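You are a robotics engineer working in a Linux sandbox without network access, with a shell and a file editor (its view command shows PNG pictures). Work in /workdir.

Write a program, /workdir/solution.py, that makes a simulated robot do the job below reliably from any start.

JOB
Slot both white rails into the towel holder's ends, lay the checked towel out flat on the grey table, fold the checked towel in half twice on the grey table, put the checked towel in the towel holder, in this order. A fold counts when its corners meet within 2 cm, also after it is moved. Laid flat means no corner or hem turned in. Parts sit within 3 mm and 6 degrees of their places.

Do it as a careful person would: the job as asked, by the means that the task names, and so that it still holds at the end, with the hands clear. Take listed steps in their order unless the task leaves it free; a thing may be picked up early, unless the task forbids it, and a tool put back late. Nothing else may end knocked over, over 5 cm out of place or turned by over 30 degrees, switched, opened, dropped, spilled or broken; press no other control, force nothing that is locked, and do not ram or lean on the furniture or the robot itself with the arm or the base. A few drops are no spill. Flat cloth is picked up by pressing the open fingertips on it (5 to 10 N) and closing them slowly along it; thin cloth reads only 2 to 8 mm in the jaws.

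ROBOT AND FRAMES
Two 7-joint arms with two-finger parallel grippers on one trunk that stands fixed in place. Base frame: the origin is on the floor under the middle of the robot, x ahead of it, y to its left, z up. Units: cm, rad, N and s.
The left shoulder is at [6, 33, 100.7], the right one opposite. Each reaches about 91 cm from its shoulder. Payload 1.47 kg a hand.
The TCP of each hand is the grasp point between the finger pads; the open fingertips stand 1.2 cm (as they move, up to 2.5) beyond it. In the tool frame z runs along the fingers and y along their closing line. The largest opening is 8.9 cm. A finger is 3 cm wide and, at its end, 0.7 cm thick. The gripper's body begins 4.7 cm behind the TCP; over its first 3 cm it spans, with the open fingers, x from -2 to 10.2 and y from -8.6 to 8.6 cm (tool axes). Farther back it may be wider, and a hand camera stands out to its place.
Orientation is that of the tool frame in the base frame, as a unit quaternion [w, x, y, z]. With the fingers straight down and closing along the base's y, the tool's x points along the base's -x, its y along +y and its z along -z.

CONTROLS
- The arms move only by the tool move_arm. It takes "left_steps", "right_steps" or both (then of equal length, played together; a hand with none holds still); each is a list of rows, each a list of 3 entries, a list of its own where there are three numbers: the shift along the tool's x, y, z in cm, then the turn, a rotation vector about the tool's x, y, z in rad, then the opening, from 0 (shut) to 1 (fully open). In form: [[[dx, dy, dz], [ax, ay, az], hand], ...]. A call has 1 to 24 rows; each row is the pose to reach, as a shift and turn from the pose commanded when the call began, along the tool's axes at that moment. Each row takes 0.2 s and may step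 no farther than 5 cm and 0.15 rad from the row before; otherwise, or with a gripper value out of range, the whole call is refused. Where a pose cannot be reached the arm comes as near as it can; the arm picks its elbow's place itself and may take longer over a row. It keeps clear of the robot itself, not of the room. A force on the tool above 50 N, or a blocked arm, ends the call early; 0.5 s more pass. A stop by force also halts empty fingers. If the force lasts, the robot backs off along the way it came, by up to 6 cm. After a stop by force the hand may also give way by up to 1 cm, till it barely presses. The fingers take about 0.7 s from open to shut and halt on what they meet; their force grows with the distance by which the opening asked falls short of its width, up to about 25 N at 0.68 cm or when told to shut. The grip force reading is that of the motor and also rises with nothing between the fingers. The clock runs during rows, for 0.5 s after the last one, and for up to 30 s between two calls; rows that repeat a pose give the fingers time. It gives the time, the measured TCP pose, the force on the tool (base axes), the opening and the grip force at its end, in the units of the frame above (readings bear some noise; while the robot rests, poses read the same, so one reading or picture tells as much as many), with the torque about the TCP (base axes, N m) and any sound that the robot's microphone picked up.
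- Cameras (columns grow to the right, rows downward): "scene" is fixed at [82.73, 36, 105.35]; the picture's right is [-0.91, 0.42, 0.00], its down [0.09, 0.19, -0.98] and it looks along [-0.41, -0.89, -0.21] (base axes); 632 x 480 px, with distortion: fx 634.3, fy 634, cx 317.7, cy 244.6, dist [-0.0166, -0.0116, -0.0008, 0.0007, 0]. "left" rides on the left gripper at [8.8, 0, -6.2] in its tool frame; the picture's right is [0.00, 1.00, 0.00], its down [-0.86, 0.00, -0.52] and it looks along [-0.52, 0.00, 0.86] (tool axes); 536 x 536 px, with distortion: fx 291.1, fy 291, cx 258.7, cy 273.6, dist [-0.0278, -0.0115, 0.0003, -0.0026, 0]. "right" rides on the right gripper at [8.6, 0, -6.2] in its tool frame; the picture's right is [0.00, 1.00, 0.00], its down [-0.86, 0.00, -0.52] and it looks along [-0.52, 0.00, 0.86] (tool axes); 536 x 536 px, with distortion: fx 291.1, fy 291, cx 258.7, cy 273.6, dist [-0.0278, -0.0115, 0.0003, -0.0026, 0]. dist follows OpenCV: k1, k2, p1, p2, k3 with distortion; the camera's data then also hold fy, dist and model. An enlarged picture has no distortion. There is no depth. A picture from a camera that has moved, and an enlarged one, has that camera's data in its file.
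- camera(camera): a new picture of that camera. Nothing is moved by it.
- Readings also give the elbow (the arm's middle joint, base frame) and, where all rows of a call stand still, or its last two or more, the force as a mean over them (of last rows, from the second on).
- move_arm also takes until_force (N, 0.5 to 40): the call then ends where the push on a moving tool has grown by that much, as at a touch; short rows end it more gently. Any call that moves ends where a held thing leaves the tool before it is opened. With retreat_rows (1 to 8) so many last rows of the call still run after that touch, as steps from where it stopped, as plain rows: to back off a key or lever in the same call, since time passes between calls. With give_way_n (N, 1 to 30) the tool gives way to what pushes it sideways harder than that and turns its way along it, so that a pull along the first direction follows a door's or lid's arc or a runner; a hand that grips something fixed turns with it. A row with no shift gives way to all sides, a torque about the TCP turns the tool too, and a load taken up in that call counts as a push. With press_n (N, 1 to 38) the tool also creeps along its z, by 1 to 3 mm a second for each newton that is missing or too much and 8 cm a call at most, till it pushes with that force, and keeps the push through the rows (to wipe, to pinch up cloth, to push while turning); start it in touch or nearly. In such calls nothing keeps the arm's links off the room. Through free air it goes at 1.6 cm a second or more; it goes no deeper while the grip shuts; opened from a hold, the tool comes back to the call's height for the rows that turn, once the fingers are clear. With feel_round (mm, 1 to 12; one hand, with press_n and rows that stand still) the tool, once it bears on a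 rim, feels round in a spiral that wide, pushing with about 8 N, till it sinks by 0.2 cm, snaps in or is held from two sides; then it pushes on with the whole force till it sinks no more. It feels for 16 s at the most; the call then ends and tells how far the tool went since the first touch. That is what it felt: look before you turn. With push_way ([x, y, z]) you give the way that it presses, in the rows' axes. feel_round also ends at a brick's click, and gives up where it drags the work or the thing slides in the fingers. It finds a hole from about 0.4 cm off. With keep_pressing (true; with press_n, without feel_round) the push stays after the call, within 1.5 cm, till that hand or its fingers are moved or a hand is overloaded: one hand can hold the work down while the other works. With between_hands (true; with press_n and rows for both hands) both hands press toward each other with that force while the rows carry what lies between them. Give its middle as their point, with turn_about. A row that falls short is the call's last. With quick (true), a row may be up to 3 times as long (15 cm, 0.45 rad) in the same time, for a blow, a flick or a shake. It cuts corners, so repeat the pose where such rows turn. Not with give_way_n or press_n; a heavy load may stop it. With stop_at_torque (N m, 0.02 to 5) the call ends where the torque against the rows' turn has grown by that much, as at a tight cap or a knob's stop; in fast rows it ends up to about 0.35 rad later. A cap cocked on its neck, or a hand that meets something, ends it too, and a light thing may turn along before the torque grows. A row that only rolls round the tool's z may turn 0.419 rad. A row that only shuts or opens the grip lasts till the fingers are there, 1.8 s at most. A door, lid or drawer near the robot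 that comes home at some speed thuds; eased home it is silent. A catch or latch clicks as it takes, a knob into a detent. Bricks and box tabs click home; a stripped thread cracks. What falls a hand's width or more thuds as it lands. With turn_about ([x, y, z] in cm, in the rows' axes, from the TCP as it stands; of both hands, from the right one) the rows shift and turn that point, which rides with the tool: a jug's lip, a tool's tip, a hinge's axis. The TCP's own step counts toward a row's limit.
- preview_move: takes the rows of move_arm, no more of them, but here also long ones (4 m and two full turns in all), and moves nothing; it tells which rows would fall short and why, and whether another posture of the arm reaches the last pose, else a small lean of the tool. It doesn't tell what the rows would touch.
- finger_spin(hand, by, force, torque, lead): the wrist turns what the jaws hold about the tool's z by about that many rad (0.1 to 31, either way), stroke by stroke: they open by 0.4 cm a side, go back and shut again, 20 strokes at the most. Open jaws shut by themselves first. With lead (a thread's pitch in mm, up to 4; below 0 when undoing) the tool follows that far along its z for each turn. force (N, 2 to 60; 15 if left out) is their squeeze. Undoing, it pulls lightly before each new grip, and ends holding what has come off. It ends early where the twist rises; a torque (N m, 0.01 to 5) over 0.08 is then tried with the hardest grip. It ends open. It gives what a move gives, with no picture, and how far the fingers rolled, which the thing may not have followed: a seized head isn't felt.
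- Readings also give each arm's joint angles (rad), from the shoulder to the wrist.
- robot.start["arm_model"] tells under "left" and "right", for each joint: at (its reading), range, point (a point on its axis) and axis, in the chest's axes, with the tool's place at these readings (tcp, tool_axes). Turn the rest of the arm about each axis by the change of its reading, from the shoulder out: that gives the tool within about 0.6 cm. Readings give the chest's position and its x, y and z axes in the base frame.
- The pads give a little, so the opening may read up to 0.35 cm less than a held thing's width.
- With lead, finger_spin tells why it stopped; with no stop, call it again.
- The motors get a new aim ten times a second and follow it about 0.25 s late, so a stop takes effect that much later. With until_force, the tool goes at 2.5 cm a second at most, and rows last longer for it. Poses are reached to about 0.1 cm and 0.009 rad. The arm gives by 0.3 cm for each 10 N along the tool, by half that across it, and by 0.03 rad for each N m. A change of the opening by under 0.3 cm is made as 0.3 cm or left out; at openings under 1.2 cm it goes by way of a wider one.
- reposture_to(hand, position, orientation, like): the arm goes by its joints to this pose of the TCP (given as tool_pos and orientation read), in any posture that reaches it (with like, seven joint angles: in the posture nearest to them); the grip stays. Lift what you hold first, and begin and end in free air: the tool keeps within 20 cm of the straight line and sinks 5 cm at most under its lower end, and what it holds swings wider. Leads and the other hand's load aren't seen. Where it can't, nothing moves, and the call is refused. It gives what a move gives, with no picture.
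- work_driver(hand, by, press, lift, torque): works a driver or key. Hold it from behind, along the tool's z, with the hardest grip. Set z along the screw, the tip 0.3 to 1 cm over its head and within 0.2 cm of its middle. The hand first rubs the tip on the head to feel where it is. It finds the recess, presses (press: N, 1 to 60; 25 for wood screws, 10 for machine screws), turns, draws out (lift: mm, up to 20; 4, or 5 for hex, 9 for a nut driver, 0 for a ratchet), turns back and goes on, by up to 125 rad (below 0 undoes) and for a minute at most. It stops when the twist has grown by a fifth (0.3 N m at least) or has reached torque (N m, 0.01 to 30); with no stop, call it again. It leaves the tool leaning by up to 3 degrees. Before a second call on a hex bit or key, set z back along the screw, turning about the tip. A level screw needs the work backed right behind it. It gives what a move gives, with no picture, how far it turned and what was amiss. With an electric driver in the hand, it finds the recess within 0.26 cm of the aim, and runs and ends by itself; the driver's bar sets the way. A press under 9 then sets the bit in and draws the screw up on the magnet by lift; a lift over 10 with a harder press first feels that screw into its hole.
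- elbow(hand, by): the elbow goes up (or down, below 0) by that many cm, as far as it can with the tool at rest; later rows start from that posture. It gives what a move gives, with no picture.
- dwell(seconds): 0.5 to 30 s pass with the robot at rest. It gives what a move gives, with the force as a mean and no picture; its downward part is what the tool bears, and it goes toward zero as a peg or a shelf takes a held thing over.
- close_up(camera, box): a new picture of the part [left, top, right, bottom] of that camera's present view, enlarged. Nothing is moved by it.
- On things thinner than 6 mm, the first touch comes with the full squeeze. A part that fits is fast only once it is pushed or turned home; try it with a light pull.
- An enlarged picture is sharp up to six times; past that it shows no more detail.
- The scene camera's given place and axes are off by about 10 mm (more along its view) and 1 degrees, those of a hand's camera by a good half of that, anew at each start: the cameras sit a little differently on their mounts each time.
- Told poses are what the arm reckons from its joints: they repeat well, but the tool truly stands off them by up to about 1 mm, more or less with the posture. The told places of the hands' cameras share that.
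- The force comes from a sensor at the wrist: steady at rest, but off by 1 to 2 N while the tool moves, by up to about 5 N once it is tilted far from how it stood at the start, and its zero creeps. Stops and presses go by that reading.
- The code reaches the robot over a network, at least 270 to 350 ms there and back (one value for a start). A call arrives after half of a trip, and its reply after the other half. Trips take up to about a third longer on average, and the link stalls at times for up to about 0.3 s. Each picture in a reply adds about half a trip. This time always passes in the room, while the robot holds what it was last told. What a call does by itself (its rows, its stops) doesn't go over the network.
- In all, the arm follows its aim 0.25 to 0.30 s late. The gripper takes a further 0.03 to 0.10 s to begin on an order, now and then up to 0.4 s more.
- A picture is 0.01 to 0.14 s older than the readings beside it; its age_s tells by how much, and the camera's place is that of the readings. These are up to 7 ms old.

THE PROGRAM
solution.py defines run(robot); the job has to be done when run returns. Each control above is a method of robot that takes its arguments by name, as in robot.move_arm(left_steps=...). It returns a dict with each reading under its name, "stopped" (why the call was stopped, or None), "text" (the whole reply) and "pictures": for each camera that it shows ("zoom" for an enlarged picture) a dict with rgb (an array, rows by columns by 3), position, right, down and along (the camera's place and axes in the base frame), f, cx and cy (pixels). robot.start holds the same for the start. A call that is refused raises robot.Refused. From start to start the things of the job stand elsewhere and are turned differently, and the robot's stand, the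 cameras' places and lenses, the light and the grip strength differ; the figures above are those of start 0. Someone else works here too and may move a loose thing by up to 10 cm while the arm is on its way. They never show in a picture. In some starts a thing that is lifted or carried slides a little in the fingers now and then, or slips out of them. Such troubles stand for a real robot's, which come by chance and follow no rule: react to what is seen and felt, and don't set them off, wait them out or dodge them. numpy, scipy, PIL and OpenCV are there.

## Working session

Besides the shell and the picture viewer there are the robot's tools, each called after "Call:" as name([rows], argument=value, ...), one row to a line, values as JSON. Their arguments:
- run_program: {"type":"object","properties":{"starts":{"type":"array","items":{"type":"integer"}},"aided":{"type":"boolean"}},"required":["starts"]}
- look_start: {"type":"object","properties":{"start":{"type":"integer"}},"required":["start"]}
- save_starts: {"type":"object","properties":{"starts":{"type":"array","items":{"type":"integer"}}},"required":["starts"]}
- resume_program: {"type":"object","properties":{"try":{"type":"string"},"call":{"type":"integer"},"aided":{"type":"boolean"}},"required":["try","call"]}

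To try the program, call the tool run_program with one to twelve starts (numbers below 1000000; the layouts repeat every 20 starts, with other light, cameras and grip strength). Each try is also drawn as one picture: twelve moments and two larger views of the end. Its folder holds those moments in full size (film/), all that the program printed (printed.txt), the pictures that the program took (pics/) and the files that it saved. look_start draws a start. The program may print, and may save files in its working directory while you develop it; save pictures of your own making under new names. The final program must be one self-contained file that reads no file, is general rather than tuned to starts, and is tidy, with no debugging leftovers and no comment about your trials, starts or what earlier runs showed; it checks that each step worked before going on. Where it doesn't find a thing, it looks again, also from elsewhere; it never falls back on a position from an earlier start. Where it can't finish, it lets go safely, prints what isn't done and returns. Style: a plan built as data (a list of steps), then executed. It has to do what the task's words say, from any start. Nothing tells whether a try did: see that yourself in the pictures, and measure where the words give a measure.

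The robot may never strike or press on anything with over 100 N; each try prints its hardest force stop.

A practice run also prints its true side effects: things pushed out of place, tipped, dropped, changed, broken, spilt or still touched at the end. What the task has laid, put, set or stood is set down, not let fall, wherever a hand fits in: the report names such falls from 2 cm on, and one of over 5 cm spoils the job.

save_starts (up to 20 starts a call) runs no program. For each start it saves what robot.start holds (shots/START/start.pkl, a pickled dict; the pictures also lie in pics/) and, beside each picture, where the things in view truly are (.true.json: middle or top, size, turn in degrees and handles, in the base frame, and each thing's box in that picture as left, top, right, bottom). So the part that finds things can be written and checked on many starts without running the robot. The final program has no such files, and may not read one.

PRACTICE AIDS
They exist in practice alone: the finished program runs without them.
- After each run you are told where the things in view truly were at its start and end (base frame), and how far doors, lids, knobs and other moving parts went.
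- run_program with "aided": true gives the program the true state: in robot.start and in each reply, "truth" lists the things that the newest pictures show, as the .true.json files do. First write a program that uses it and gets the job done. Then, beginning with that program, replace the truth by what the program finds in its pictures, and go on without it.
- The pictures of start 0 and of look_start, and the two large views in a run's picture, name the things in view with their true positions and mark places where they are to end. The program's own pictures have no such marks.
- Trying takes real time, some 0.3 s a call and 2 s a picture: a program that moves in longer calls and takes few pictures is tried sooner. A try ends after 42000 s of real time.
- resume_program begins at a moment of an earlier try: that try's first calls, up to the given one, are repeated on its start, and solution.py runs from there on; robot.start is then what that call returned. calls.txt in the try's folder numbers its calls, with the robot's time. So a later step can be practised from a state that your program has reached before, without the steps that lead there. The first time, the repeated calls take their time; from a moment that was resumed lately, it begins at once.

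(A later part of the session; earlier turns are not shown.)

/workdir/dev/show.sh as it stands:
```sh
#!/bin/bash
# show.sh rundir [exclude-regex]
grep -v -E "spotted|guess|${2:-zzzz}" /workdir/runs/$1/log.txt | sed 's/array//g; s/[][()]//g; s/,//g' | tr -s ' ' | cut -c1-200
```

```bash
cd /workdir; for s in 120 123 125 131 130 139; do echo == $s; bash dev/show.sh 050_start$s "  moved|^cloth" | sed -n '/VARIANT/p;/STEP pinch its middle/,$p'; done
```

```text
== 120
VARIANT 0 {'lift': 4 'pin': False 'gap': 4.8}
STEP pinch its middle 432.4
pinch 'left' 58.36 3.64 74.13 0.22 7.4 0.01 -0. 'right' 57.91 -25.37 74.15 0.44 6.9 0. 0.
 TRUTH 21.6 -17.0 0.2 21.7 16.0 0.2 -21.5 17.2 0.1 -21.9 -16.3 0.1 58.27 -10.92 0.92 76.1 pairs 43.5 43.2 33. 33.5 55. 54.3
STEP fold it in half 449.8
spot 53. -17.24 50.0 3.5 1.0
 TRUTH 0.1 -16.6 3.9 1.0 15.9 4.0 -0.2 16.9 4.2 -0.9 -16.3 3.8 57.6 -10.73 0.06 101.6 pairs 1. 1.6 32.5 33.2 33.5 32.3
 TRUTH 13.4 -10.2 4.9 -12.1 10.5 4.5 -13.7 10.2 4.7 12.3 -10.6 4.7 65.78 -2.73 0.08 102.4 pairs 1.2 1.6 32.8 33.3 33.9 32.3
STEP see that the first fold meets 470.6
folded 33.56 23.74 33.37 23.59 0.61 33.95 24.04 72.71 -19.48 46.93 2. 31.83 -16.32 57.57 -37.57
 TRUTH 13.2 -10.6 0.5 -12.4 10.7 0.4 -13.4 10.5 0.1 12.8 -10.5 0.1 59.65 -8.98 0.52 75.5 pairs 0.6 1.1 33.3 33.6 34. 32.9
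STEP pinch its new middle 480.7
pinch 'right' 46.07 -25.45 74.19 0.44 6.7 0. -0.
pinch 'left' 58.7 -10.21 74.29 0.59 7.4 0. -0.01
 TRUTH 11.7 -9.5 0.4 -11.0 9.7 0.5 -12.1 9.5 0.1 11.4 -9.6 0.1 59.2 -9.98 0.44 79.5 pairs 0.4 1.2 29.7 30.3 30.5 29.6
STEP fold it in half again 507.7
spot 48. -14.24 -25.0 6.0 2.92
 TRUTH 0.5 -0.1 3.9 -0.2 0.4 4.2 -0.4 -0.1 3.5 0.1 -0.2 3.6 59.25 -9.3 0.06 95.1 pairs 0.4 0.9 0.9 0.5 0.9 0.9
 TRUTH 0.9 0.3 4.7 -0.6 0.3 4.8 -0.3 -0.4 3.9 0.2 -0.2 4.1 67.55 -11.15 0.06 95.2 pairs 1.1 1.2 1.5 0.6 1.6 1.2
STEP see that the second fold meets 525.9
folded 23.36 16.84 23.42 16.88 0.4 23.89 17.12 44.41 0.36 34.58 -20.83 49.86 -27.9 59.76 -6.68
 TRUTH 0.2 0.1 0.6 -0.9 0.7 0.1 0.1 -0.3 0.1 0.4 -0.3 0.3 59.45 -6.55 0.26 75.7 pairs 0.5 1.4 1.3 0.4 0.6 1.7
STEP mock closed 534.4
MOCK {'depth': 4.4 'outside': 1.5 'tilt': 0.06 'side': -1 'lean': 0.45 'end_height': 1.8}
scoop 44.1 -20.7 74.33 0.81
 TRUTH 0.2 0.1 0.6 -0.8 0.7 0.1 0.1 -0.4 0.1 0.4 -0.3 0.4 59.78 -6.17 0.24 77.6 pairs 0.5 1.4 1.3 0.4 0.7 1.6
 TRUTH 1.3 0.0 5.3 -2.0 -0.5 4.0 0.4 0.1 4.5 0.4 0.3 4.2 62.02 0.98 0.05 101.1 pairs 1.5 2.5 3.6 0.4 1.2 2.5
 TRUTH 0.3 0.1 0.6 -1.2 -0.3 0.1 0.3 -0.0 0.1 0.5 0.3 0.3 59.57 -5.28 0.24 77.6 pairs 0.4 1.5 1.6 0.4 0.5 1.8
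folded 23.5 16.96 23.15 16.51 0.47 24.21 17.17 44.72 1.88 35.09 -19.55 50.7 -26.18 59.78 -4.88
 TRUTH 0.3 0.0 0.6 -1.2 -0.3 0.1 0.3 -0.0 0.2 0.5 0.3 0.3 59.57 -5.25 0.26 76.3 pairs 0.5 1.5 1.6 0.5 0.4 1.8
STEP mock hem 568.5
MOCK {'depth': 4.4 'outside': 1.5 'tilt': 0.06 'side': 1 'lean': 0.45 'end_height': 1.8}
scoop 50.84 -5.07 74.33 1.04
 TRUTH -0.0 -0.6 3.3 -0.8 -0.2 0.1 0.6 0.3 0.1 0.2 0.6 0.4 58.65 -5.08 0.24 77.3 pairs 3.2 1.4 3.3 0.5 3.4 1.3
 TRUTH 1.9 -1.1 26.0 -6.4 0.8 8.7 2.2 0.7 24.8 2.4 -0.3 25.7 45.15 -28.97 0.1 101.5 pairs 1. 18.3 19.3 1.3 2.2 19.2
 TRUTH 3.0 2.7 2.3 -9.6 -7.8 0.1 3.5 2.3 0.1 3.1 2.7 0.2 55.1 -7.62 0.25 77.9 pairs 2.1 16.5 16.5 0.6 2.3 16.5
folded 23.35 17.55 22.94 17.07 0.92 24.23 18.09 43.33 0.54 33.99 -20.86 50.63 -26.46 59.39 -5.26
 TRUTH 3.2 2.8 0.7 -10.4 -7.6 0.1 3.5 2.1 0.1 3.5 2.7 0.2 55.85 -7.7 0.26 77.5 pairs 0.6 16.9 17.1 0.6 1. 17.3
== 123
VARIANT 3 {'lift': 4 'pin': False 'gap': 4.8}
STEP pinch its middle 231.3
pinch 'left' 46.19 6.1 74.14 0.31 7.1 0. -0. 'right' 45.85 -22.92 74.13 0.31 7.4 0.01 0. 
 TRUTH 21.5 -17.1 0.3 21.8 16.0 0.2 -21.4 17.3 0.3 -21.8 -16.1 0.1 46.12 -8.18 0.91 77.0 pairs 43.3 43.2 33.1 33.4 55. 54.1
STEP fold it in half 248.3
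spot 68. -12.84 40.0 6.02 2.83
 TRUTH -0.1 -16.6 4.0 1.4 16.0 3.8 -0.6 16.8 3.9 -0.8 -16.2 3.8 44.68 -8.05 0.07 101.5 pairs 0.9 2.2 32.6 33. 33.5 32.2
 TRUTH 11.1 -12.8 6.1 -9.3 12.9 4.6 -11.4 12.6 4.6 9.7 -12.8 5.1 82.53 -1.42 0.08 102.3 pairs 1.7 2.1 32.8 33. 34. 32. 
STEP see that the first fold meets 271.7
folded 33.92 23.54 33.07 23.58 0.78 33.94 23.9 87.04 -18.59 65.09 7.27 47.38 -8.24 68.76 -33.47
 TRUTH 11.0 -12.9 0.5 -10.4 12.7 0.4 -11.1 12.8 0.1 10.6 -12.6 0.1 75.92 -5.7 0.52 75.6 pairs 0.6 0.8 33.4 33.4 33.9 32.9
STEP pinch its new middle 280.2
pinch 'right' 59.64 -19.57 74.2 0.53 6.9 0.01 0. 
pinch 'left' 75.23 -7.48 74.5 0.31 8.7 0.3 -0.18
 TRUTH 8.7 -11.1 0.4 -8.1 11.0 0.3 -9.2 11.7 0.1 8.6 -11.5 0.1 76.7 -7.28 0.43 79.3 pairs 0.5 1.3 27.8 29.2 29. 28. 
STEP fold it in half again 313.0
spot 39. -8.84 -25.0 6.32 2.5
 TRUTH 1.2 -0.7 4.4 -1.4 1.1 4.8 0.1 -0.2 3.1 0.2 -0.2 3.3 75.62 -6.1 0.07 95.2 pairs 1.6 2.6 3.2 0.2 1.8 2.5
 TRUTH 2.3 -0.2 5.4 -2.7 -0.0 5.8 0.1 0.0 4.2 0.2 0.2 4.4 58.27 -5.55 0.07 95.6 pairs 2.4 3.2 5. 0.3 2.5 3.2
STEP see that the second fold meets 331.6
folded 22.68 16.94 23.7 16.89 0.62 23.91 17.2 35.3 5.67 25.98 -15. 41.17 -22.48 50.88 -0.86
 TRUTH 0.2 -0.3 0.7 -1.4 1.2 0.1 0.6 -0.5 0.1 0.7 -0.5 0.3 50.33 -0.53 0.26 75.7 pairs 0.7 2.6 2.3 0.2 0.7 2.7
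STEP mock closed 339.9
MOCK {'depth': 5.5 'outside': 1.5 'tilt': 0.06 'side': -1 'lean': 0.45 'end_height': 1.8}
scoop 35.95 -14.01 74.54 1.15
 TRUTH 0.2 -0.3 0.7 -1.3 1.2 0.1 0.6 -0.5 0.1 0.7 -0.5 0.3 50.45 -0.33 0.23 77.7 pairs 0.7 2.5 2.2 0.2 0.7 2.6
 TRUTH 1.4 0.7 5.5 -2.9 -0.8 2.2 0.5 0.2 3.3 1.0 0.1 3.7 52.9 8.05 0.05 100.1 pairs 1.9 3.7 5.6 0.6 2.4 4.3
 TRUTH 0.5 -1.6 0.7 -1.8 1.8 0.1 0.6 -0.1 0.1 0.9 -0.1 0.3 50.85 0.8 0.25 77.9 pairs 1.6 3.1 4.1 0.4 1.6 3.3
folded 23.11 16.35 23.19 17.83 0.61 23.68 17.84 35.48 7.71 27.01 -13.8 41.9 -20.55 51.75 0.44
 TRUTH 0.5 -1.6 0.7 -1.8 1.8 0.1 0.6 -0.1 0.1 0.9 -0.1 0.2 50.85 0.8 0.27 76.2 pairs 1.6 3.1 4.1 0.3 1.6 3.3
STEP mock hem 374.8
MOCK {'depth': 5.5 'outside': 1.5 'tilt': 0.06 'side': 1 'lean': 0.45 'end_height': 1.8}
scoop 41.68 -0.54 74.35 1.13
 TRUTH 1.3 -1.6 4.6 -1.6 -0.6 0.1 -0.2 1.1 2.6 0.6 1.0 2.3 47.83 -0.12 0.22 78.6 pairs 3.5 3.3 5.4 0.9 3.7 3.5
 TRUTH 0.9 -0.5 23.5 -1.9 -0.2 21.3 0.3 0.5 22.2 0.5 0.2 22.1 38.15 -23.7 0.07 101.4 pairs 1.6 2.5 3.6 0.4 1.7 2.6
 TRUTH 1.6 0.7 1.1 -4.0 -1.4 0.1 1.1 -0.4 0.1 1.2 1.0 0.1 48.15 -2.43 0.25 79.0 pairs 1.1 5.3 6.2 1.4 1.6 5.8
folded 23.19 17.23 23.19 17.24 1.02 24.07 17.94 35.74 6.94 23.55 -12.78 38.05 -22.1 50.25 -2.38
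 TRUTH 1.6 0.7 0.7 -4.2 -1.2 0.1 1.1 -0.5 0.1 1.4 1.1 0.1 48.45 -2.57 0.26 76.6 pairs 0.7 5.4 6.2 1.6 1.4 6.1
== 125
VARIANT 5 {'lift': 7 'pin': False 'gap': 5.6}
STEP pinch its middle 233.6
pinch 'left' 60.59 4.39 74.12 0.4 8.1 0.01 -0. 'right' 56.02 -24.21 74.11 0.32 7.7 0. -0.
 TRUTH 18.7 -20.0 0.2 23.9 12.5 0.1 -18.7 20.4 0.1 -24.0 -12.8 0.1 58.37 -9.88 0.92 76.4 pairs 43.3 43.3 32.9 33.6 55.1 54.2
STEP fold it in half 256.5
spot 53. -7.42 50.0 3.5 2.06
 TRUTH -2.2 -16.4 4.2 3.4 15.7 3.8 1.6 16.9 3.8 -2.9 -16.1 4.0 57.67 -9.77 0.06 101.7 pairs 0.8 2.2 32.6 33.3 33.5 32.4
 TRUTH 13.0 -10.6 5.6 -11.6 11.0 4.4 -13.6 10.4 4.4 12.2 -10.8 4.9 65.8 7. 0.08 102.6 pairs 1.1 2.1 32.8 33.4 33.9 32.3
STEP see that the first fold meets 278.3
folded 33.38 23.38 33.3 23.49 0.48 33.83 23.8 72.8 -9.63 46.93 11.47 32.07 -6.57 57.81 -27.71
 TRUTH 12.8 -10.7 0.4 -12.6 10.5 0.3 -13.1 10.8 0.1 12.7 -10.6 0.2 59.85 0.8 0.52 75.2 pairs 0.2 0.6 33.1 33.5 33.7 32.9
STEP pinch its new middle 289.2
pinch 'right' 46.24 -15.71 74.18 0.51 6.1 -0. 0.01
pinch 'left' 58.87 -0.66 74.25 0.61 7.3 0.01 -0.01
 TRUTH 11.0 -9.5 0.4 -10.4 9.2 0.4 -11.5 9.6 0.1 11.0 -9.4 0.2 59.22 -0.72 0.4 82.3 pairs 0.2 1.2 28.4 29.4 29.5 28.4
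STEP fold it in half again 323.8
spot 49. -3.42 -25.0 7.0 3.61
 TRUTH 0.4 -0.7 4.4 -0.7 1.5 6.0 0.1 -0.3 3.7 0.2 -0.5 3.8 59.8 1. 0.06 95.0 pairs 0.7 3. 2.9 0.2 0.9 3.1
 TRUTH 1.1 -0.5 5.1 -1.6 1.3 6.6 0.1 -0.4 4.2 0.5 -0.4 4.3 68.33 0.95 0.06 95.5 pairs 1. 3.4 3.6 0.4 1.4 3.6
STEP see that the second fold meets 341.8
folded 22.87 17.05 24. 16.62 0.79 24.25 17.18 45.62 11.01 35.97 -9.72 51.31 -17.15 61.03 4.79
 TRUTH 0.4 -0.5 0.5 -1.7 1.6 0.1 0.7 -0.5 0.1 0.7 -0.5 0.4 60.42 4.72 0.27 75.8 pairs 0.3 3.2 3. 0.3 0.5 3.2
STEP mock closed 350.1
MOCK {'depth': 5.5 'outside': 1.5 'tilt': 0.06 'side': -1 'lean': 0.45 'end_height': 1.8}
scoop 45.84 -8.71 74.3 1.09
 TRUTH 0.4 -0.5 0.5 -1.6 1.5 0.1 0.7 -0.5 0.1 0.7 -0.5 0.4 60.55 4.8 0.23 77.4 pairs 0.3 3. 2.9 0.3 0.5 3.1
 TRUTH 1.9 0.2 6.6 -3.1 -0.7 3.2 0.7 0.2 5.3 0.6 0.4 5.1 64.22 13.03 0.06 100.8 pairs 2. 4.4 6.1 0.3 1.8 4.3
 TRUTH 0.6 -0.9 0.7 -1.9 2.1 0.1 0.6 -1.0 0.1 0.6 -0.3 0.3 60.58 5.58 0.25 78.2 pairs 0.7 4. 4. 0.7 0.6 3.5
folded 23.54 16.4 23.44 17.8 0.76 24.25 18.08 45.12 12.84 36.65 -9.13 51.56 -15.96 61.28 5.37
 TRUTH 0.6 -0.9 0.7 -1.9 2.1 0.1 0.6 -1.0 0.1 0.6 -0.2 0.3 60.58 5.6 0.27 76.4 pairs 0.8 4. 4. 0.8 0.6 3.4
STEP mock hem 384.2
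MOCK {'depth': 4.4 'outside': 1.5 'tilt': 0.06 'side': 1 'lean': 0.45 'end_height': 1.8}
scoop 51.79 5.52 74.32 1.31
 TRUTH 0.7 -0.6 1.0 -2.7 1.0 1.5 1.2 -0.5 0.2 0.9 0.1 0.5 59.23 5.9 0.24 78.5 pairs 0.9 4.4 3.8 0.7 0.9 3.8
 TRUTH 2.9 -0.8 24.3 -2.2 -2.6 9.0 -1.9 3.1 23.1 1.2 0.2 23.2 45.25 -17.23 0.1 101.4 pairs 2.2 15.2 16.2 4.2 6.2 14.9
 TRUTH 2.9 2.4 0.3 -9.5 -5.8 0.7 3.5 0.4 0.1 3.0 2.9 0.1 56.57 2.17 0.24 78.3 pairs 0.5 14.4 14.9 2.5 2.1 15.2
folded 24.18 17.87 22.73 15.45 1.73 24.84 18.14 46.06 9.65 34.6 -11.64 51.79 -16.52 60.61 4.43
 TRUTH 3.4 2.2 0.5 -10.0 -5.5 0.6 3.1 0.5 0.1 3.4 2.7 0.1 57.08 1.87 0.25 78.3 pairs 0.6 14.4 15.5 2.2 1.8 15.7
== 131
VARIANT 11 {'lift': 7 'pin': False 'gap': 5.6}
STEP pinch its middle 217.4
pinch 'left' 58.51 -5.97 74.1 0.36 6.9 0.01 0. 'right' 58.07 -34.71 74.04 0.31 6.5 0.01 -0. 
 TRUTH 21.6 -17.2 0.3 21.8 15.9 0.1 -21.6 17.5 0.1 -21.8 -16.1 0.1 58.5 -20.17 0.92 75.8 pairs 43.4 43.4 33.1 33.6 55.4 54.1
STEP fold it in half 233.8
spot 55. -19.58 45.0 6.0 3.91
 TRUTH 0.1 -16.8 3.9 1.7 15.7 3.8 -0.4 17.2 3.8 -1.4 -16.1 3.8 57.5 -19.9 0.06 101.6 pairs 1.7 2.6 32.5 33.3 34. 32. 
 TRUTH 13.0 -10.8 5.0 -10.6 12.0 4.4 -13.4 10.8 4.4 11.0 -12.0 4.7 68.9 -5.85 0.09 102.4 pairs 2.3 3. 32.8 33.4 34.2 32.2
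STEP see that the first fold meets 253.5
folded 33.67 23.55 33.34 23.65 0.65 33.96 23.99 74.33 -23.3 50.35 0.33 33.95 -16.57 57.62 -40.05
 TRUTH 12.2 -11.8 0.7 -11.5 11.6 0.3 -12.4 11.9 0.1 11.8 -11.7 0.2 62.25 -11.6 0.52 75.4 pairs 0.6 0.9 33.3 33.7 34.1 33. 
STEP pinch its new middle 262.2
pinch 'right' 47.17 -26.96 74.1 0.48 6.9 0. 0.
pinch 'left' 61.12 -12.91 74.23 0.41 6.7 0.01 -0.01
 TRUTH 10.3 -10.2 0.5 -9.5 10.0 0.3 -10.9 10.4 0.1 10.0 -10.2 0.2 61.48 -12.95 0.4 82.4 pairs 0.4 1.4 28.3 29.3 29.5 28.1
STEP fold it in half again 290.1
spot 49. -13.58 -25.0 7.0 2.69
 TRUTH 1.1 -0.7 4.6 -1.7 1.4 6.3 0.2 -0.3 3.7 0.4 -0.3 4.0 62.6 -11.78 0.06 95.2 pairs 1. 3.6 3.9 0.4 1.3 3.5
 TRUTH 1.5 -0.2 5.1 -3.0 0.4 6.9 0.5 -0.2 4.2 0.8 -0.1 4.7 68.25 -9.35 0.07 95.4 pairs 0.8 4.5 4.9 0.6 1.3 4.4
STEP see that the second fold meets 307.1
folded 23.04 16.81 23.76 17.57 1.1 24.15 17.82 44.72 1.55 36.1 -19.82 51.11 -27.39 60.74 -5.67
 TRUTH 1.0 -0.1 0.8 -3.6 0.7 0.1 1.2 -0.3 0.1 1.4 -0.3 0.3 59.75 -5.4 0.27 76.0 pairs 0.6 5. 4.8 0.2 0.8 5.1
STEP mock closed 315.3
MOCK {'depth': 5.5 'outside': 1.5 'tilt': 0.06 'side': -1 'lean': 0.45 'end_height': 1.8}
scoop 45.76 -18.95 74.3 0.67
 TRUTH 1.0 -0.1 0.8 -3.6 0.8 0.1 1.2 -0.3 0.1 1.4 -0.2 0.3 59.75 -5.45 0.23 77.6 pairs 0.6 5. 4.8 0.2 0.8 5.1
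 TRUTH 2.3 -0.0 6.5 -4.3 -0.8 4.3 1.0 0.4 5.1 0.9 0.5 5.1 62.98 2.02 0.05 101.0 pairs 2. 5.5 7. 0.1 2. 5.4
 TRUTH 1.4 -0.8 0.7 -3.6 1.3 0.1 1.1 -0.5 0.1 1.1 0.1 0.3 60.3 -5.15 0.25 78.2 pairs 0.9 5. 5.4 0.6 0.7 4.9
folded 23.38 16.37 23.2 18.05 0.7 23.94 18.22 45.36 2.42 36.33 -19.15 51.17 -26.05 61.66 -5.36
 TRUTH 1.4 -0.8 0.7 -3.6 1.3 0.1 1.1 -0.5 0.1 1.1 0.1 0.3 60.3 -5.15 0.27 76.4 pairs 0.9 5. 5.4 0.6 0.7 4.9
STEP mock hem 348.4
MOCK {'depth': 5.5 'outside': 1.5 'tilt': 0.06 'side': 1 'lean': 0.45 'end_height': 1.8}
scoop 51.42 -5.9 74.38 1.44
 TRUTH 1.6 -0.4 2.1 -3.2 0.4 0.3 0.8 -0.3 1.5 0.8 0.3 1.7 58.95 -5.6 0.24 77.5 pairs 1.1 4.2 5.3 0.6 1.1 4.3
 TRUTH 1.0 -0.2 25.6 -2.7 0.4 23.1 1.2 -0.3 24.6 0.6 0.0 25.0 47.62 -29.02 0.07 101.1 pairs 0.7 4.2 4.5 0.8 1. 3.8
 TRUTH 1.2 0.9 1.2 -3.0 -1.0 0.1 1.3 -1.2 0.1 0.6 1.2 0.7 58.02 -6.32 0.25 78.8 pairs 0.8 4.3 4.7 2.6 2.4 4.3
folded 22.75 17.74 23.53 16.91 0.95 24.35 17.78 45.23 0.07 34.94 -20.22 50.95 -27.85 60.82 -6.49
 TRUTH 1.5 0.7 0.4 -3.5 -0.3 0.1 0.6 -1.4 0.1 1.2 1.0 0.1 59.35 -6.6 0.27 76.5 pairs 0.5 4.2 5.1 2.5 2.3 4.9
== 130
VARIANT 10 {'lift': 7 'pin': True 'gap': 4.8}
STEP pinch its middle 219.7
pinch 'left' 53.17 -2.88 74.13 0.23 6.9 0. -0.01 'right' 53.19 -31.84 74.15 0.36 7.1 0. -0.01
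 TRUTH 21.8 -17.1 0.2 21.7 16.3 0.1 -21.8 17.2 0.1 -21.7 -16.5 0.1 53.2 -17.23 0.91 76.4 pairs 43.5 43.5 33.4 33.7 55.5 54.4
STEP fold it in half 236.3
spot 51. -14.4 40.0 6.67 5.0
 TRUTH 0.8 -17.0 4.1 0.4 16.1 3.7 -0.9 17.0 3.8 -0.4 -16.2 3.9 52.35 -17.23 0.07 101.6 pairs 1.4 1.6 33.1 33.2 34. 32.3
 TRUTH 10.9 -13.2 5.1 -9.4 13.0 4.3 -11.2 13.0 4.4 9.7 -12.9 4.3 65.4 -2.33 0.08 102.1 pairs 1.5 1.8 33.2 33.3 34.3 32.2
STEP see that the first fold meets 256.6
folded 33.55 23.55 33.51 23.51 1.25 34.1 24.0 70.19 -20.27 48.61 5.42 30.69 -9.84 52.27 -35.48
 TRUTH 11.0 -13.1 0.4 -10.5 12.7 0.4 -11.2 13.1 0.1 10.5 -12.7 0.2 59.15 -7.4 0.51 76.0 pairs 0.7 0.9 33.6 33.7 34.3 33. 
STEP pinch its new middle 266.0
pinch 'right' 43.06 -21.36 74.17 0.49 7.3 0.01 0.01
pinch 'left' 58.29 -8.7 74.23 0.33 6.9 0.01 -0. 
 TRUTH 10.3 -11.2 0.3 -9.3 11.3 0.3 -10.9 11.9 0.1 10.0 -12.1 0.1 58.12 -8.53 0.43 82.3 pairs 1. 1.7 29.8 31.8 31.4 30.3
STEP fold it in half again 299.6
spot 44. -3.4 -25.0 7.0 2.92
 TRUTH 4.8 3.8 4.0 4.2 3.8 3.9 -6.6 2.1 0.1 -2.5 -9.6 0.1 54.28 -11.48 0.1 95.1 pairs 15.7 11.6 0.6 12.4 12.2 15.5
 TRUTH 5.8 7.0 4.6 4.1 6.9 4.4 -7.2 -1.4 0.1 -2.8 -12.5 0.2 58.88 -7. 0.12 95.1 pairs 21.8 14.7 1.7 11.9 16.1 21. 
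STEP see that the second fold meets 316.9
folded 25.55 22.59 23.44 16.75 3.63 26.77 23.36 41.3 11.83 30.17 -11.16 50.63 -20.73 55.06 2.29
 TRUTH 1.9 8.6 0.4 1.1 8.2 0.1 -2.7 -5.0 0.1 -0.2 -12.0 0.1 53.82 -4.55 0.31 77.9 pairs 20.7 13.7 0.9 7.4 14.4 20.2
TROUBLE Trouble"the towel's corners do not meet"
== 139
VARIANT 19 {'lift': 7 'pin': True 'gap': 4.8}
STEP pinch its middle 390.4
pinch 'left' 56.94 13.15 74.11 0.44 7.5 0.01 -0. 'right' 53.07 -15.49 74.14 0.23 6.2 0.01 0. 
 TRUTH -23.7 -14.0 1.3 -19.3 19.0 0.7 23.7 14.0 0.1 19.2 -19.0 0.4 55.27 -1.05 0.92 76.3 pairs 43.2 43.3 33.2 33.4 55.1 54.1
STEP fold it in half 407.2
spot 57. -7.7 50.0 6.4 3.5
 TRUTH -3.7 -16.0 4.2 1.8 15.8 4.1 3.2 16.4 3.8 -1.4 -16.2 3.9 54.27 -0.85 0.06 101.5 pairs 2.3 1.6 32.4 33. 33.2 32.3
 TRUTH 11.8 -11.5 5.4 -12.7 9.7 4.5 -12.2 11.7 4.3 13.0 -9.8 5.3 69.45 6.33 0.08 102.6 pairs 2.1 2. 32.4 33.2 33.5 32.3
STEP see that the first fold meets 428.4
folded 33.97 23.46 33.31 23.6 0.73 34.18 23.96 77.02 -10.3 51. 11.55 36.01 -6.51 61.44 -28.03
 TRUTH 12.9 -11.5 0.1 -12.6 10.5 0.1 -12.9 11.3 0.3 12.7 -10.3 0.8 63.83 0.4 0.52 75.7 pairs 1.4 0.9 33.7 33.5 34.4 32.8
STEP pinch its new middle 437.4
pinch 'right' 50.1 -15.83 74.22 0.27 8.3 0. 0.
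pinch 'left' 63.03 -0.95 74.19 0.57 7.1 0.01 -0.01
 TRUTH 10.8 -10.8 0.1 -10.6 9.8 0.1 -11.1 10.4 0.3 10.8 -9.5 0.8 62.95 -1.45 0.41 82.8 pairs 1.5 0.9 29.6 29.5 30.5 28.7
STEP fold it in half again 468.1
spot 45. -1.7 -25.0 6.1 2.5
 TRUTH -2.9 -3.8 0.1 -3.7 0.4 0.1 3.0 1.9 4.3 3.7 1.5 5.1 59.73 -3.2 0.12 95.7 pairs 9.8 8. 4.3 1.1 9.2 9. 
 TRUTH -3.9 -4.8 0.1 -3.4 -1.0 0.1 3.3 3.0 5.0 3.9 2.7 5.9 61.15 -2.45 0.11 95.9 pairs 12.3 9.1 3.9 1.2 11.7 10. 
TROUBLE OutOfReach'left hand out of reach approached as far as the arm can: row 2 row 2: joint 1 7 at its end 1 is at the shoulder; short by 1.2 cm and 0.017 rad'
```

```bash
cd /workdir
for s in 126 129 134; do echo == $s; bash dev/show.sh 050_start$s "  moved|^calib|VARIANT" | sed -n '/^spot/,$p' | cut -c1-170; done
```

```text
== 126
spot 47. -6.87 -4.0 2.5 0.5
STEP hang the towel by a corner 40.2
cloth 47.52 -10.61 293.2 0.8 2.0 2.0 2.0
pinch 'left' 56.72 -4.68 74.18 0.31 6.6 0. -0.01
 TRUTH 0.4 0.1 6.1 -0.8 -2.2 13.9 -2.7 -2.7 53.7 2.9 4.7 30.1 32.35 -17.12 0.09 131.2 pairs 24.6 39.8 8.2 25.4 47.8 18. 
 TRUTH 3.5 -4.4 4.0 -4.6 -3.9 14.6 -2.4 3.1 53.8 3.7 5.1 29.0 32.05 -22.75 0.08 131.3 pairs 26.7 39.9 13.3 25.6 50.7 18.9
tail 38.66 -16.53 1.29 32.13
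 TRUTH -6.9 -17.6 1.1 -5.6 -3.6 1.1 4.0 12.8 26.9 8.5 8.6 0.2 45.2 1.75 0.21 103.7 pairs 30.4 32. 14.1 27.4 41.3 18.7
STEP stretch its diagonal 82.7
pinch 'right' 40.75 -12.73 74.18 0.48 7.3 0.01 0. 
taut 51.74 0. -3.9 -0.1 0.3 3.6 -0.5
STEP lay it down by a hem 117.1
 TRUTH -9.0 -15.2 0.2 9.4 -10.7 0.1 -4.4 24.0 9.8 3.9 1.9 0.4 31.35 -2.8 0.28 86.6 pairs 21.4 38.6 18.9 25.4 40.6 13.8
next corner 41.07 -13.92 0.56 44.66 2.68
TROUBLE Trouble'no corner lies beside the held one'
STEP hang the towel by a corner 146.1
cloth 47.73 -8.39 459.03 0.3 1.1 2.1 2.9
pinch 'left' 31.71 -8.59 74.51 0.17 6.5 0.01 -0. 
 TRUTH -1.2 1.6 34.6 1.3 -2.1 49.0 -1.5 2.9 14.8 1.5 -2.4 9.5 31.82 -20.25 0.1 131.4 pairs 25.6 34.7 15.1 8.1 19.8 39.5
 TRUTH -2.6 4.5 34.4 0.1 2.0 48.8 -2.1 -0.2 14.7 4.6 -6.3 9.6 32.65 -23.2 0.13 131.4 pairs 28. 34.2 14.9 10.5 20.3 40.3
tail 48.75 -6.01 2.0 19.22
 TRUTH 0.6 8.9 5.2 3.7 7.5 20.9 -6.0 -7.5 2.3 1.8 -8.9 0.4 49.22 4.1 0.18 103.1 pairs 18.5 25.8 16.1 8.1 17.9 26.3
TROUBLE Trouble'the towel does not hang to its full length'
STEP hang the towel by a corner 211.9
cloth 50.46 -8.74 588.57 0.8 1.4 1.4 2.1
pinch 'left' 36.07 -6.54 74.42 0.36 7.5 0. -0.01
 TRUTH 5.4 2.1 3.8 -0.9 -0.5 14.1 -3.8 1.6 55.5 -0.8 -3.2 28.3 33.65 -23.8 0.1 131.3 pairs 25.8 41.6 12.3 27.8 52.5 14.5
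 TRUTH 7.7 1.3 4.3 -0.6 -1.2 14.4 -4.8 3.2 55.8 -2.4 -3.4 29.0 34.67 -25.52 0.1 131.3 pairs 27.1 41.8 13.3 27.7 53. 14.9
tail 43.08 -14.75 0.86 28.96
 TRUTH -3.2 -14.6 0.1 -3.6 -1.4 0.4 3.8 11.7 27.5 2.9 4.4 2.2 46.28 -0.18 0.2 103.3 pairs 20.1 31. 13.2 26.3 38.6 8.9
STEP stretch its diagonal 260.6
pinch 'right' 44.82 -11.23 74.17 0.31 8.1 0.01 0.01
taut 51.77 0.1 -2.9 -0.4 -0.1 2.6 -0.3
STEP lay it down by a hem 294.9
 TRUTH -9.3 -17.4 2.1 7.7 -11.2 0.1 -4.3 20.4 10.6 5.8 8.3 0.5 32.07 -2.07 0.31 86.3 pairs 29.9 35.4 18.2 18.7 39.1 19.6
next corner 39.95 -13.62 0.46 38.14 6.2 1.86 44.66 2.7 
pinch 'right' 34.66 7.49 74.23 0.17 6.8 0. -0.
TROUBLE Slipped'the towel has left the jaws'
== 129
spot 49. -7.09 -4.0 5.5 2.0
STEP hang the towel by a corner 39.0
cloth 47.44 -10.4 291.55 0.8 1.8 2.0 2.0
pinch 'left' 56.68 -4.56 74.12 0.24 7.7 0. -0.01
 TRUTH 0.2 -2.1 4.2 -2.1 -1.3 14.2 -2.1 -0.6 53.8 4.1 4.2 31.6 33.72 -19.35 0.09 131.4 pairs 28.4 39.6 10.3 23.5 49.7 19.3
 TRUTH 0.9 -0.2 3.8 -4.0 -3.5 14.5 -0.9 -0.3 53.8 4.1 3.9 31.4 32.52 -19.62 0.08 131.3 pairs 28.1 39.6 12.2 23.3 50. 20.1
tail 40.55 -14.57 0.51 30.18
 TRUTH -7.5 -17.9 1.2 -7.5 1.4 0.1 3.6 10.8 26.8 11.3 5.7 2.3 47.58 3.2 0.25 103.7 pairs 30.2 30.4 19.3 26.2 40. 19.4
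STEP stretch its diagonal 78.5
pinch 'right' 42.64 -11.28 74.15 0.24 8.4 0.01 0.01
taut 51.82 -0.9 -3.9 -0.6 0.1 3.6 -0.1
STEP lay it down by a hem 110.9
 TRUTH -8.2 -16.0 1.2 8.8 -9.9 0.3 -4.7 24.2 9.7 4.2 1.8 0.4 33.55 -3.08 0.29 86.6 pairs 21.8 37.9 18.1 25.9 41.2 12.5
next corner 42.88 -13.66 1.07 37.67 -0.64 152.61 46.66 2.51
pinch 'right' 38.23 -2.26 74.14 0.0 6.8 -0. 0.
 TRUTH -7.6 -15.9 1.1 8.5 -8.8 0.3 -5.1 23.6 9.8 4.2 1.1 0.2 34. -2.5 0.3 86.6 pairs 20.7 36.4 17.6 26.2 40.5 10.8
next corner 42.82 -11.59 0.47 46.66 2.51
TROUBLE Trouble'no corner lies beside the held one'
STEP hang the towel by a corner 160.4
cloth 50. -10.39 438.08 1.0 1.9 2.4 2.7
pinch 'left' 33.03 -9.44 74.29 0.24 7.2 0. -0.
 TRUTH -4.7 -5.2 35.2 -1.0 0.1 49.9 4.5 1.6 14.1 1.0 3.6 7.5 34.45 -22.07 0.11 132.2 pairs 29.6 36.3 16.1 7.7 24. 42.6
 TRUTH -5.3 -0.3 34.3 -2.4 -0.3 49.8 4.0 -2.2 14.2 3.9 2.8 7.4 36.15 -21.4 0.11 132.2 pairs 28.6 36.2 15.8 8.4 22.2 43. 
tail 41.69 -1.79 2.0 18.61
 TRUTH 1.3 4.6 5.5 3.0 6.8 22.2 0.1 -4.6 0.1 -4.4 -6.8 0.1 50.1 4.15 0.19 103.9 pairs 13.8 25.1 16.9 5. 10.7 27. 
TROUBLE Trouble'the towel does not hang to its full length'
STEP hang the towel by a corner 227.4
cloth 49.94 -3.64 495.7 1.8 2.2 2.2 2.4
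pinch 'left' 33.44 1.68 74.25 0.24 6.7 0.01 -0. 
 TRUTH 1.9 -3.8 12.3 -2.8 2.1 9.4 5.0 -0.8 36.9 -4.0 2.7 49.6 31.82 -21.85 0.1 131.6 pairs 38.3 28.7 8.1 16. 25. 40.2
 TRUTH 0.4 -5.1 12.9 -1.2 1.1 8.7 4.3 -0.9 37.0 -3.4 4.8 49.5 31.83 -23.42 0.11 131.7 pairs 38.1 28.9 7.7 15.7 24.8 41. 
tail 36.58 -5.62 1.12 24.83
 TRUTH -9.5 -11.3 0.1 -4.7 -4.4 0.1 11.4 4.7 8.4 2.8 10.9 23.1 45.7 5.88 0.22 103.3 pairs 34.3 20.3 8.4 18.1 27.6 28.6
STEP stretch its diagonal 271.0
pinch 'right' 40.19 -4.57 74.33 0.24 6.9 0.01 0.01
taut 39.21 -0.3 -3. -0.6 -0.2 2.8 -0.2
STEP lay it down by a hem 300.9
 TRUTH -9.9 -12.5 0.1 11.0 -19.7 0.1 10.5 15.8 0.5 -11.6 16.3 5.8 35.75 -2.53 0.56 86.4 pairs 29.4 35.5 22. 22.6 34.8 42.8
next corner 47.67 18.09 1.17 23.57 -17.64 7.03 46.22 -3.78
TROUBLE Trouble'no corner lies beside the held one'
== 134
spot 56. 3.2 -8.0 6.5 3.64
STEP hang the towel by a corner 39.4
cloth 52.63 -5.46 291.26 0.9 1.9 2.0 2.1
pinch 'left' 63.5 -0.63 74.07 0.39 7.5 0. -0.
 TRUTH 2.4 4.7 6.1 -2.9 -2.4 13.9 -1.4 -3.6 54.7 1.9 1.4 28.8 42.3 -6.17 0.08 131.7 pairs 22.9 40.8 11.8 26.6 49.4 16.1
 TRUTH -0.8 3.2 2.8 -1.1 -2.4 13.9 -0.7 -1.8 54.7 2.6 1.0 28.5 41.7 -7.9 0.07 131.7 pairs 26. 40.8 12.4 26.6 52.1 15.4
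tail 46.1 1.29 2.0 26.49
 TRUTH -10.9 -8.0 0.9 -3.3 -5.2 2.5 8.5 11.2 26.2 5.7 2.2 2.7 54.2 11.15 0.2 103.5 pairs 19.6 31.1 8.3 25.3 37.2 11.7
STEP stretch its diagonal 82.4
pinch 'right' 47.87 4.72 74.2 0.36 8.3 0.01 -0. 
taut 47.73 -0.3 -3. -0.1 0.9 2.8 0.1
STEP lay it down by a hem 117.8
 TRUTH 0.6 -21.6 0.1 1.1 -8.0 0.1 5.8 25.8 9.4 -7.4 3.9 2.9 35.15 4.22 0.31 86.5 pairs 26.9 35.4 13.6 26.4 48.6 14.9
next corner 25.89 9.26 5.42 54.05 10.91
TROUBLE Trouble'no corner lies beside the held one'
STEP hang the towel by a corner 147.8
cloth 54.12 1.98 514.38 0.7 1.1 1.4 2.0
pinch 'left' 35.9 12.13 74.31 0.87 6.8 0.01 -0. 
 TRUTH -2.9 -0.4 54.0 -1.0 -8.4 29.7 4.0 5.2 9.1 -0.1 3.4 22.6 40.6 -9.55 0.09 132.4 pairs 31.8 25.2 25.7 14.2 45.8 13.8
 TRUTH -3.9 0.3 54.1 3.7 -7.2 29.8 2.3 3.3 8.3 -2.2 3.6 22.4 41.58 -10.3 0.08 132.4 pairs 31.9 24. 26.5 14.8 46.3 14.4
tail 49.27 7.09 2.0 19.94
 TRUTH 2.3 8.8 26.3 7.9 -1.8 2.9 -8.0 -6.8 0.1 -2.4 -0.2 2.1 57.15 13.75 0.14 103.9 pairs 26.2 16.9 26.3 8.8 32.1 10.4
TROUBLE Trouble'the towel does not hang to its full length'
STEP hang the towel by a corner 216.1
cloth 61.21 4.32 494.57 1.0 1.7 1.7 1.9
pinch 'left' 44.38 10.03 74.19 0.48 6.7 0. -0.
 TRUTH 8.1 -1.2 5.2 -1.4 -2.8 15.3 -2.4 1.2 53.4 -4.2 2.9 27.7 37.72 -9.78 0.08 131.2 pairs 26. 38.3 14. 25.8 49.4 13.9
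 TRUTH 7.8 -3.6 5.3 -0.1 -2.1 15.3 -3.9 3.2 53.5 -3.7 2.4 27.4 39.12 -11.85 0.08 131.3 pairs 25.6 38.8 12.8 26.1 50.1 13.4
tail 48.64 -6.05 0.34 31.6
 TRUTH -3.4 -20.3 0.1 -4.0 -1.6 1.4 5.1 9.6 26.8 2.5 12.2 0.5 52.15 14.27 0.24 103.4 pairs 33. 29.2 18.8 26.6 41. 15.3
STEP stretch its diagonal 264.9
pinch 'right' 48.42 -2.23 74.2 0.36 7.9 0. 0.
taut 50.38 -0.2 -3.2 -0.3 0.9 3.4 -0.5
STEP lay it down by a hem 301.4
 TRUTH -9.5 -16.7 1.3 5.9 -11.2 0.1 -6.2 21.1 10.2 9.8 6.7 0.4 40.9 9.98 0.3 86.4 pairs 30.3 35.9 16.4 23.7 39. 18.3
next corner 50.93 16.53 0.32 46.89 -1.36 2.04 54.24 12.22
pinch 'right' 47.87 18.1 74.16 0.36 7.2 0.01 0.01
taut 23.7 0. -2.5 -0.2 0.5 2.2 -0.2
 TRUTH -2.7 -8.1 8.2 3.8 10.7 14.5 -2.1 9.9 49.7 1.0 -12.5 48.5 46.9 4.7 0.11 125.6 pairs 40.7 35.7 20.9 22.6 45.2 41.3
 TRUTH 0.1 -9.3 8.3 1.8 13.7 15.1 -2.5 9.0 49.9 0.7 -13.5 48.5 47.23 5.58 0.1 125.7 pairs 40.4 35.4 24. 22.8 45.5 43.1
 TRUTH -3.8 -6.3 7.0 4.3 7.3 13.4 -1.6 10.7 47.2 0.9 -11.6 50.4 78.35 -0.48 0.11 127.0 pairs 44. 34.5 17.1 22.7 43.7 41.7
STEP lay the towel flat 354.2
cloth 46.61 4.1 677.26 0.4 1.1 1.5 2.3
 TRUTH 13.0 -10.3 0.1 7.4 12.4 0.1 -11.3 11.7 2.4 -9.0 -13.7 0.1 49.92 4.12 0.43 79.1 pairs 22.3 18.9 23.4 25.6 32.9 30.8
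flat? 24.1 28.13 31.21 21.7 1.98 0.44 58.92 13.9 35.6 19.97 31.78 -7.91 62.98 -7.42
TROUBLE Trouble"the towel's far end does not lie open"
STEP hang the towel by a corner 370.0
cloth 46.6 4.16 680.04 0.3 1.0 1.5 2.1
pinch 'left' 59.63 -5.45 74.07 0.36 7.2 0.01 -0. 
 TRUTH 3.1 0.4 54.8 0.8 7.2 28.2 -8.2 -2.3 4.5 4.5 -5.2 14.3 38.35 -9.57 0.09 132.0 pairs 40.9 27.1 27.6 16.3 51.6 19. 
 TRUTH 2.7 2.9 54.8 -1.4 6.1 27.5 -3.8 -4.5 3.7 2.6 -4.4 14.5 38.72 -12.07 0.07 132.0 pairs 41. 26.2 27.8 12.6 52. 17.2
tail 36.48 -3.83 0.62 36.58
 TRUTH 9.8 9.3 26.4 5.6 6.1 0.3 -16.5 -17.8 1.0 1.2 2.4 0.1 53.23 14.1 0.26 103.5 pairs 28.5 32.6 26.6 26.9 45.5 5.8
STEP stretch its diagonal 414.4
pinch 'right' 40.38 -2.66 74.12 0.45 7.5 0.01 0. 
taut 51.74 -0.2 -3.8 -0.1 0.5 3.8 -0.6
STEP lay it down by a hem 452.2
 TRUTH -1.8 21.8 9.6 8.2 4.7 0.4 -11.1 -13.3 1.3 4.6 -13.1 0.3 43.15 10.33 0.36 86.6 pairs 36.7 26.5 21.8 15.8 37.3 18.2
next corner 47.69 -2.84 0.39 51.64 14.85 0.44 54.33 12.89
pinch 'right' 48.46 16.61 74.11 0.27 6.8 0. 0.01
taut 24.71 -0.5 -3.7 0.2 0.4 3.1 0. 
 TRUTH 3.9 12.5 49.3 0.3 -13.7 48.5 -6.2 -12.7 8.4 1.9 13.8 15.8 47.48 5.08 0.12 125.7 pairs 33.6 40.6 26.5 28.7 49.1 42.8
 TRUTH 1.1 13.9 49.1 -2.5 -12.1 48.6 -3.4 -13.1 8.5 4.6 11.2 16.1 50.25 3.47 0.12 125.8 pairs 33.3 40.1 26.3 26.7 49. 40.6
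 TRUTH 3.0 12.1 51.4 -0.2 -13.2 50.4 -7.5 -12.7 7.0 4.8 13.7 13.1 79.32 0.68 0.12 127.4 pairs 38.4 44. 25.5 29.8 51.9 46.3
STEP lay the towel flat 508.2
cloth 47.76 2.92 929.45 0.3 0.4 1.3 2.0
 TRUTH -6.8 14.0 0.4 -10.2 -12.1 0.2 11.5 -16.7 0.7 5.4 14.8 0.2 52.27 4.7 0.58 77.9 pairs 12.2 22.2 26.3 32.1 35.7 31.1
flat? 26.33 30.29 34.52 31.28 2.04 0.6 61.11 18.06 34.83 19.71 30.35 -10.25 64.76 -13.01
far end False 31.04 58.54 18.23 2.0 63.97 -12.33 0.31
pinch 'left' 56.95 14.1 74.13 0.84 8.1 0.01 -0. 'right' 61.33 -8.78 74.21 0.48 7.8 -0. 0.01
taut 22.34 -1. -2.3 -0.1 1.2 2.3 -0.1
 TRUTH -6.9 14.3 13.2 -2.2 -11.0 9.1 4.0 -14.0 49.0 5.2 10.8 46.8 45.15 5.83 0.15 125.6 pairs 35.9 40.5 26.1 24.9 46.9 44.2
 TRUTH -7.2 14.7 12.9 1.5 -12.1 9.5 2.1 -13.7 49.1 3.5 11.1 46.9 46.88 5.5 0.14 125.6 pairs 35.8 39.6 28.4 24.9 46.9 44.1
 TRUTH -5.2 15.6 11.2 -4.1 -11.9 7.9 3.2 -14.1 51.2 6.0 10.5 49.5 76.88 1.82 0.13 128.8 pairs 40.2 44. 27.7 24.8 50.5 48.3
cloth 48.37 6.04 783.57 0.4 2.1 2.6 3.1
 TRUTH 2.9 12.0 0.1 11.7 -13.4 0.4 -7.5 -12.2 0.5 -6.9 13.6 0.4 50.55 5.15 0.49 78.3 pairs 9.9 19.2 27. 25.9 26.4 32.9
flat? 27.07 28.99 32.57 23.86 2.62 0.51 64.05 15.74 37.94 22.89 30.69 -5.17 63.13 -8.11
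TROUBLE Trouble"the towel's far end does not lie open"
```

```bash
cd /workdir/dev && cat t12.py; ls ../runs/050_start126/dump* ../runs/050_start129/dump* ../runs/050_start134/dump* | wc -l; python3 t12.py 050_start126:1,2,3,6,7,8 050_start129:1,2,3,4,8,9 | tail -1
```

```text
from t11 import *
import sys
ims=[]
for r in sys.argv[1:]:
    r,_,sel=r.partition(':')
    fs=sorted(glob.glob(f'/workdir/runs/{r}/dump_*_cloth.pkl'))
    if sel: fs=[fs[int(k)] for k in sel.split(',')]
    for f in fs:
        v,near=undump(f)
        try: im=draw(S.Cloth(v,near),27)[::-1,::-1].copy()
        except Exception as e: print(f,e); continue
        cv2.putText(im,r[4:]+' '+os.path.basename(f)[5:7],(4,16),0,.55,(0,0,255),1); ims.append(im)
mont(ims,'/workdir/tmp/m.png',6,320)
31Traceback (most recent call last):
  File "/workdir/dev/t12.py", line 7, in <module>
    if sel: fs=[fs[int(k)] for k in sel.split(',')]
                ~~^^^^^^^^
IndexError: list index out of range
```

View /workdir/tmp/m.png

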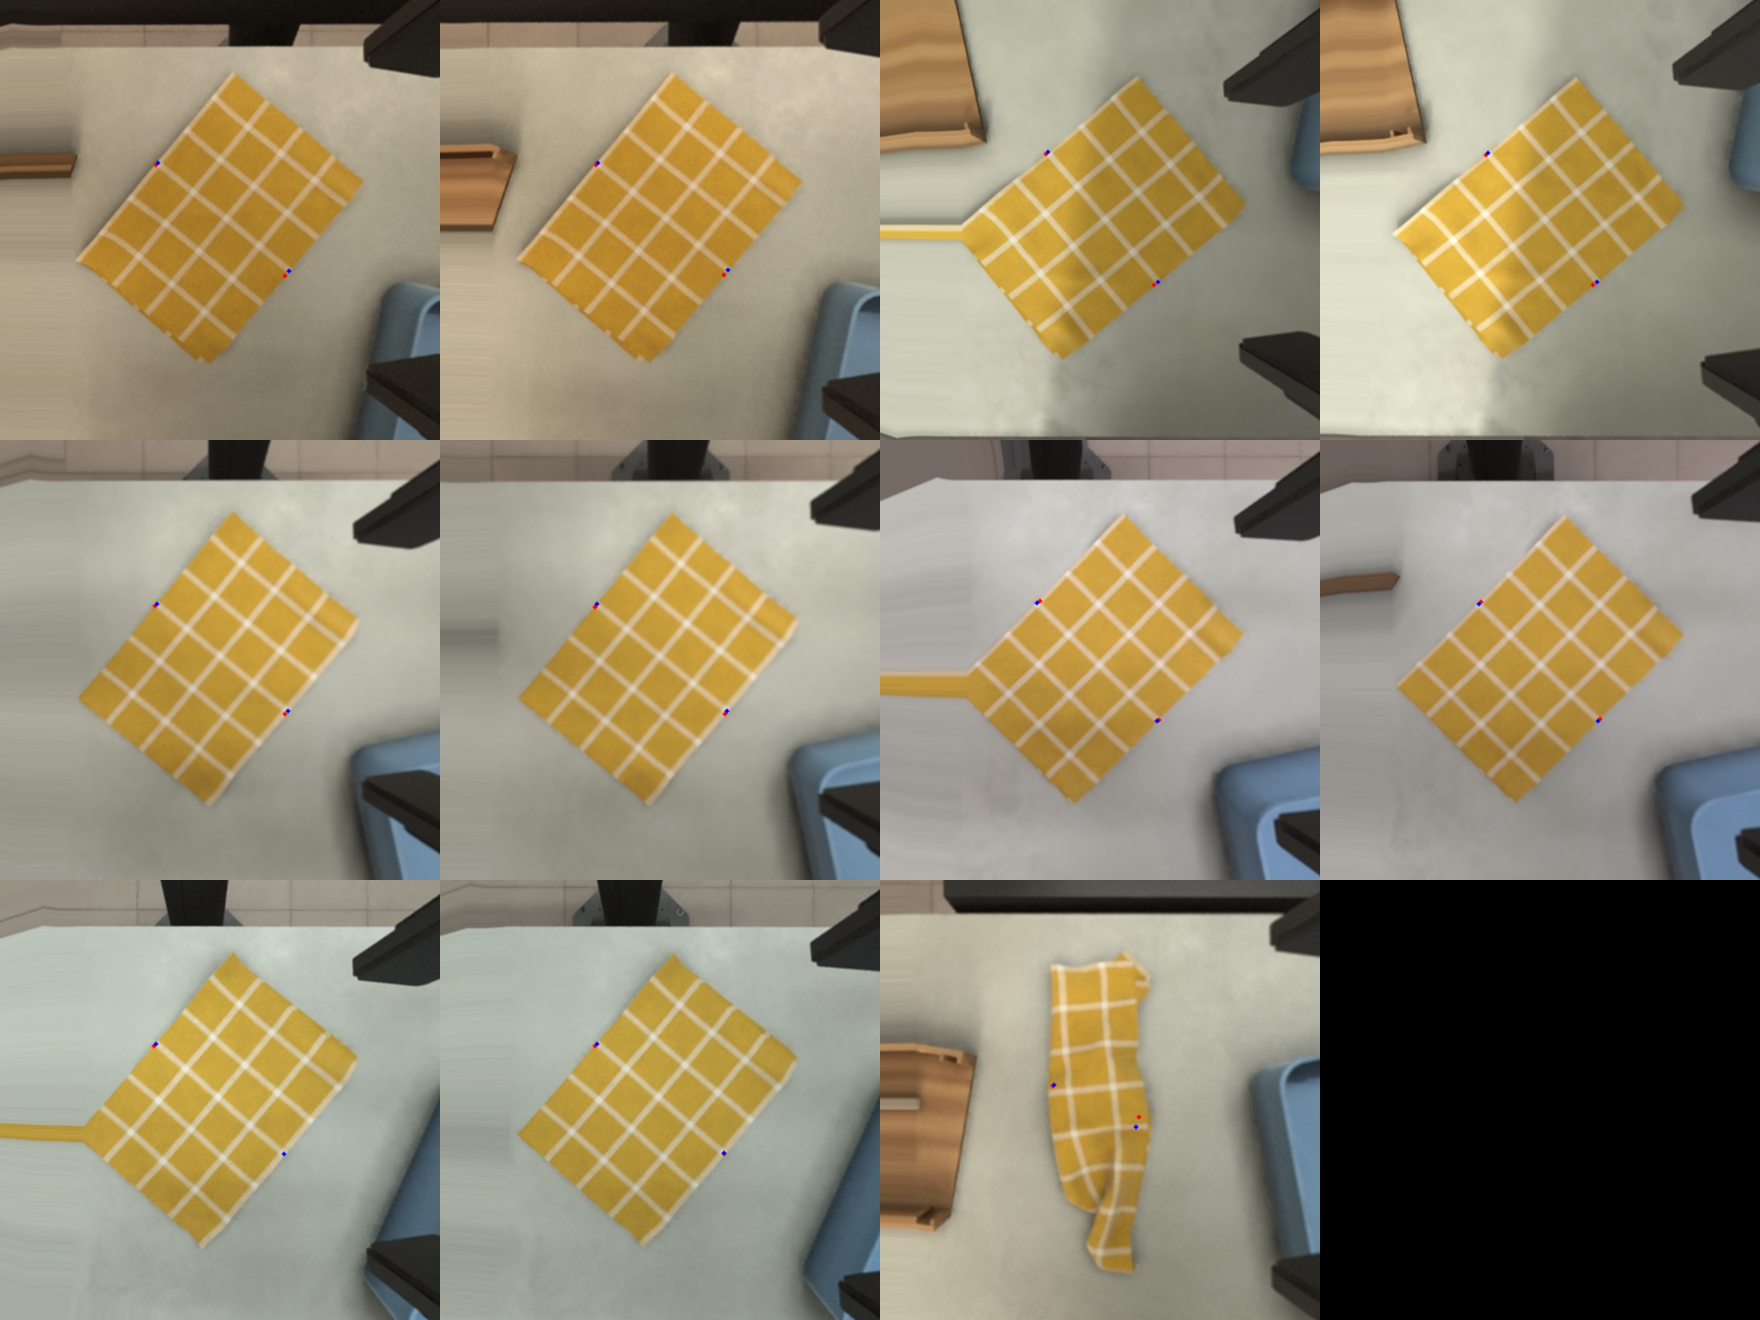

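```bash
cd /workdir/dev && python3 t12.py 050_start126:1,2,3,5,6,7 050_start129:1,2,4,6,7,8 050_start134:1,2,3,7,8,9 | tail -1
```

```text
(no output)
```

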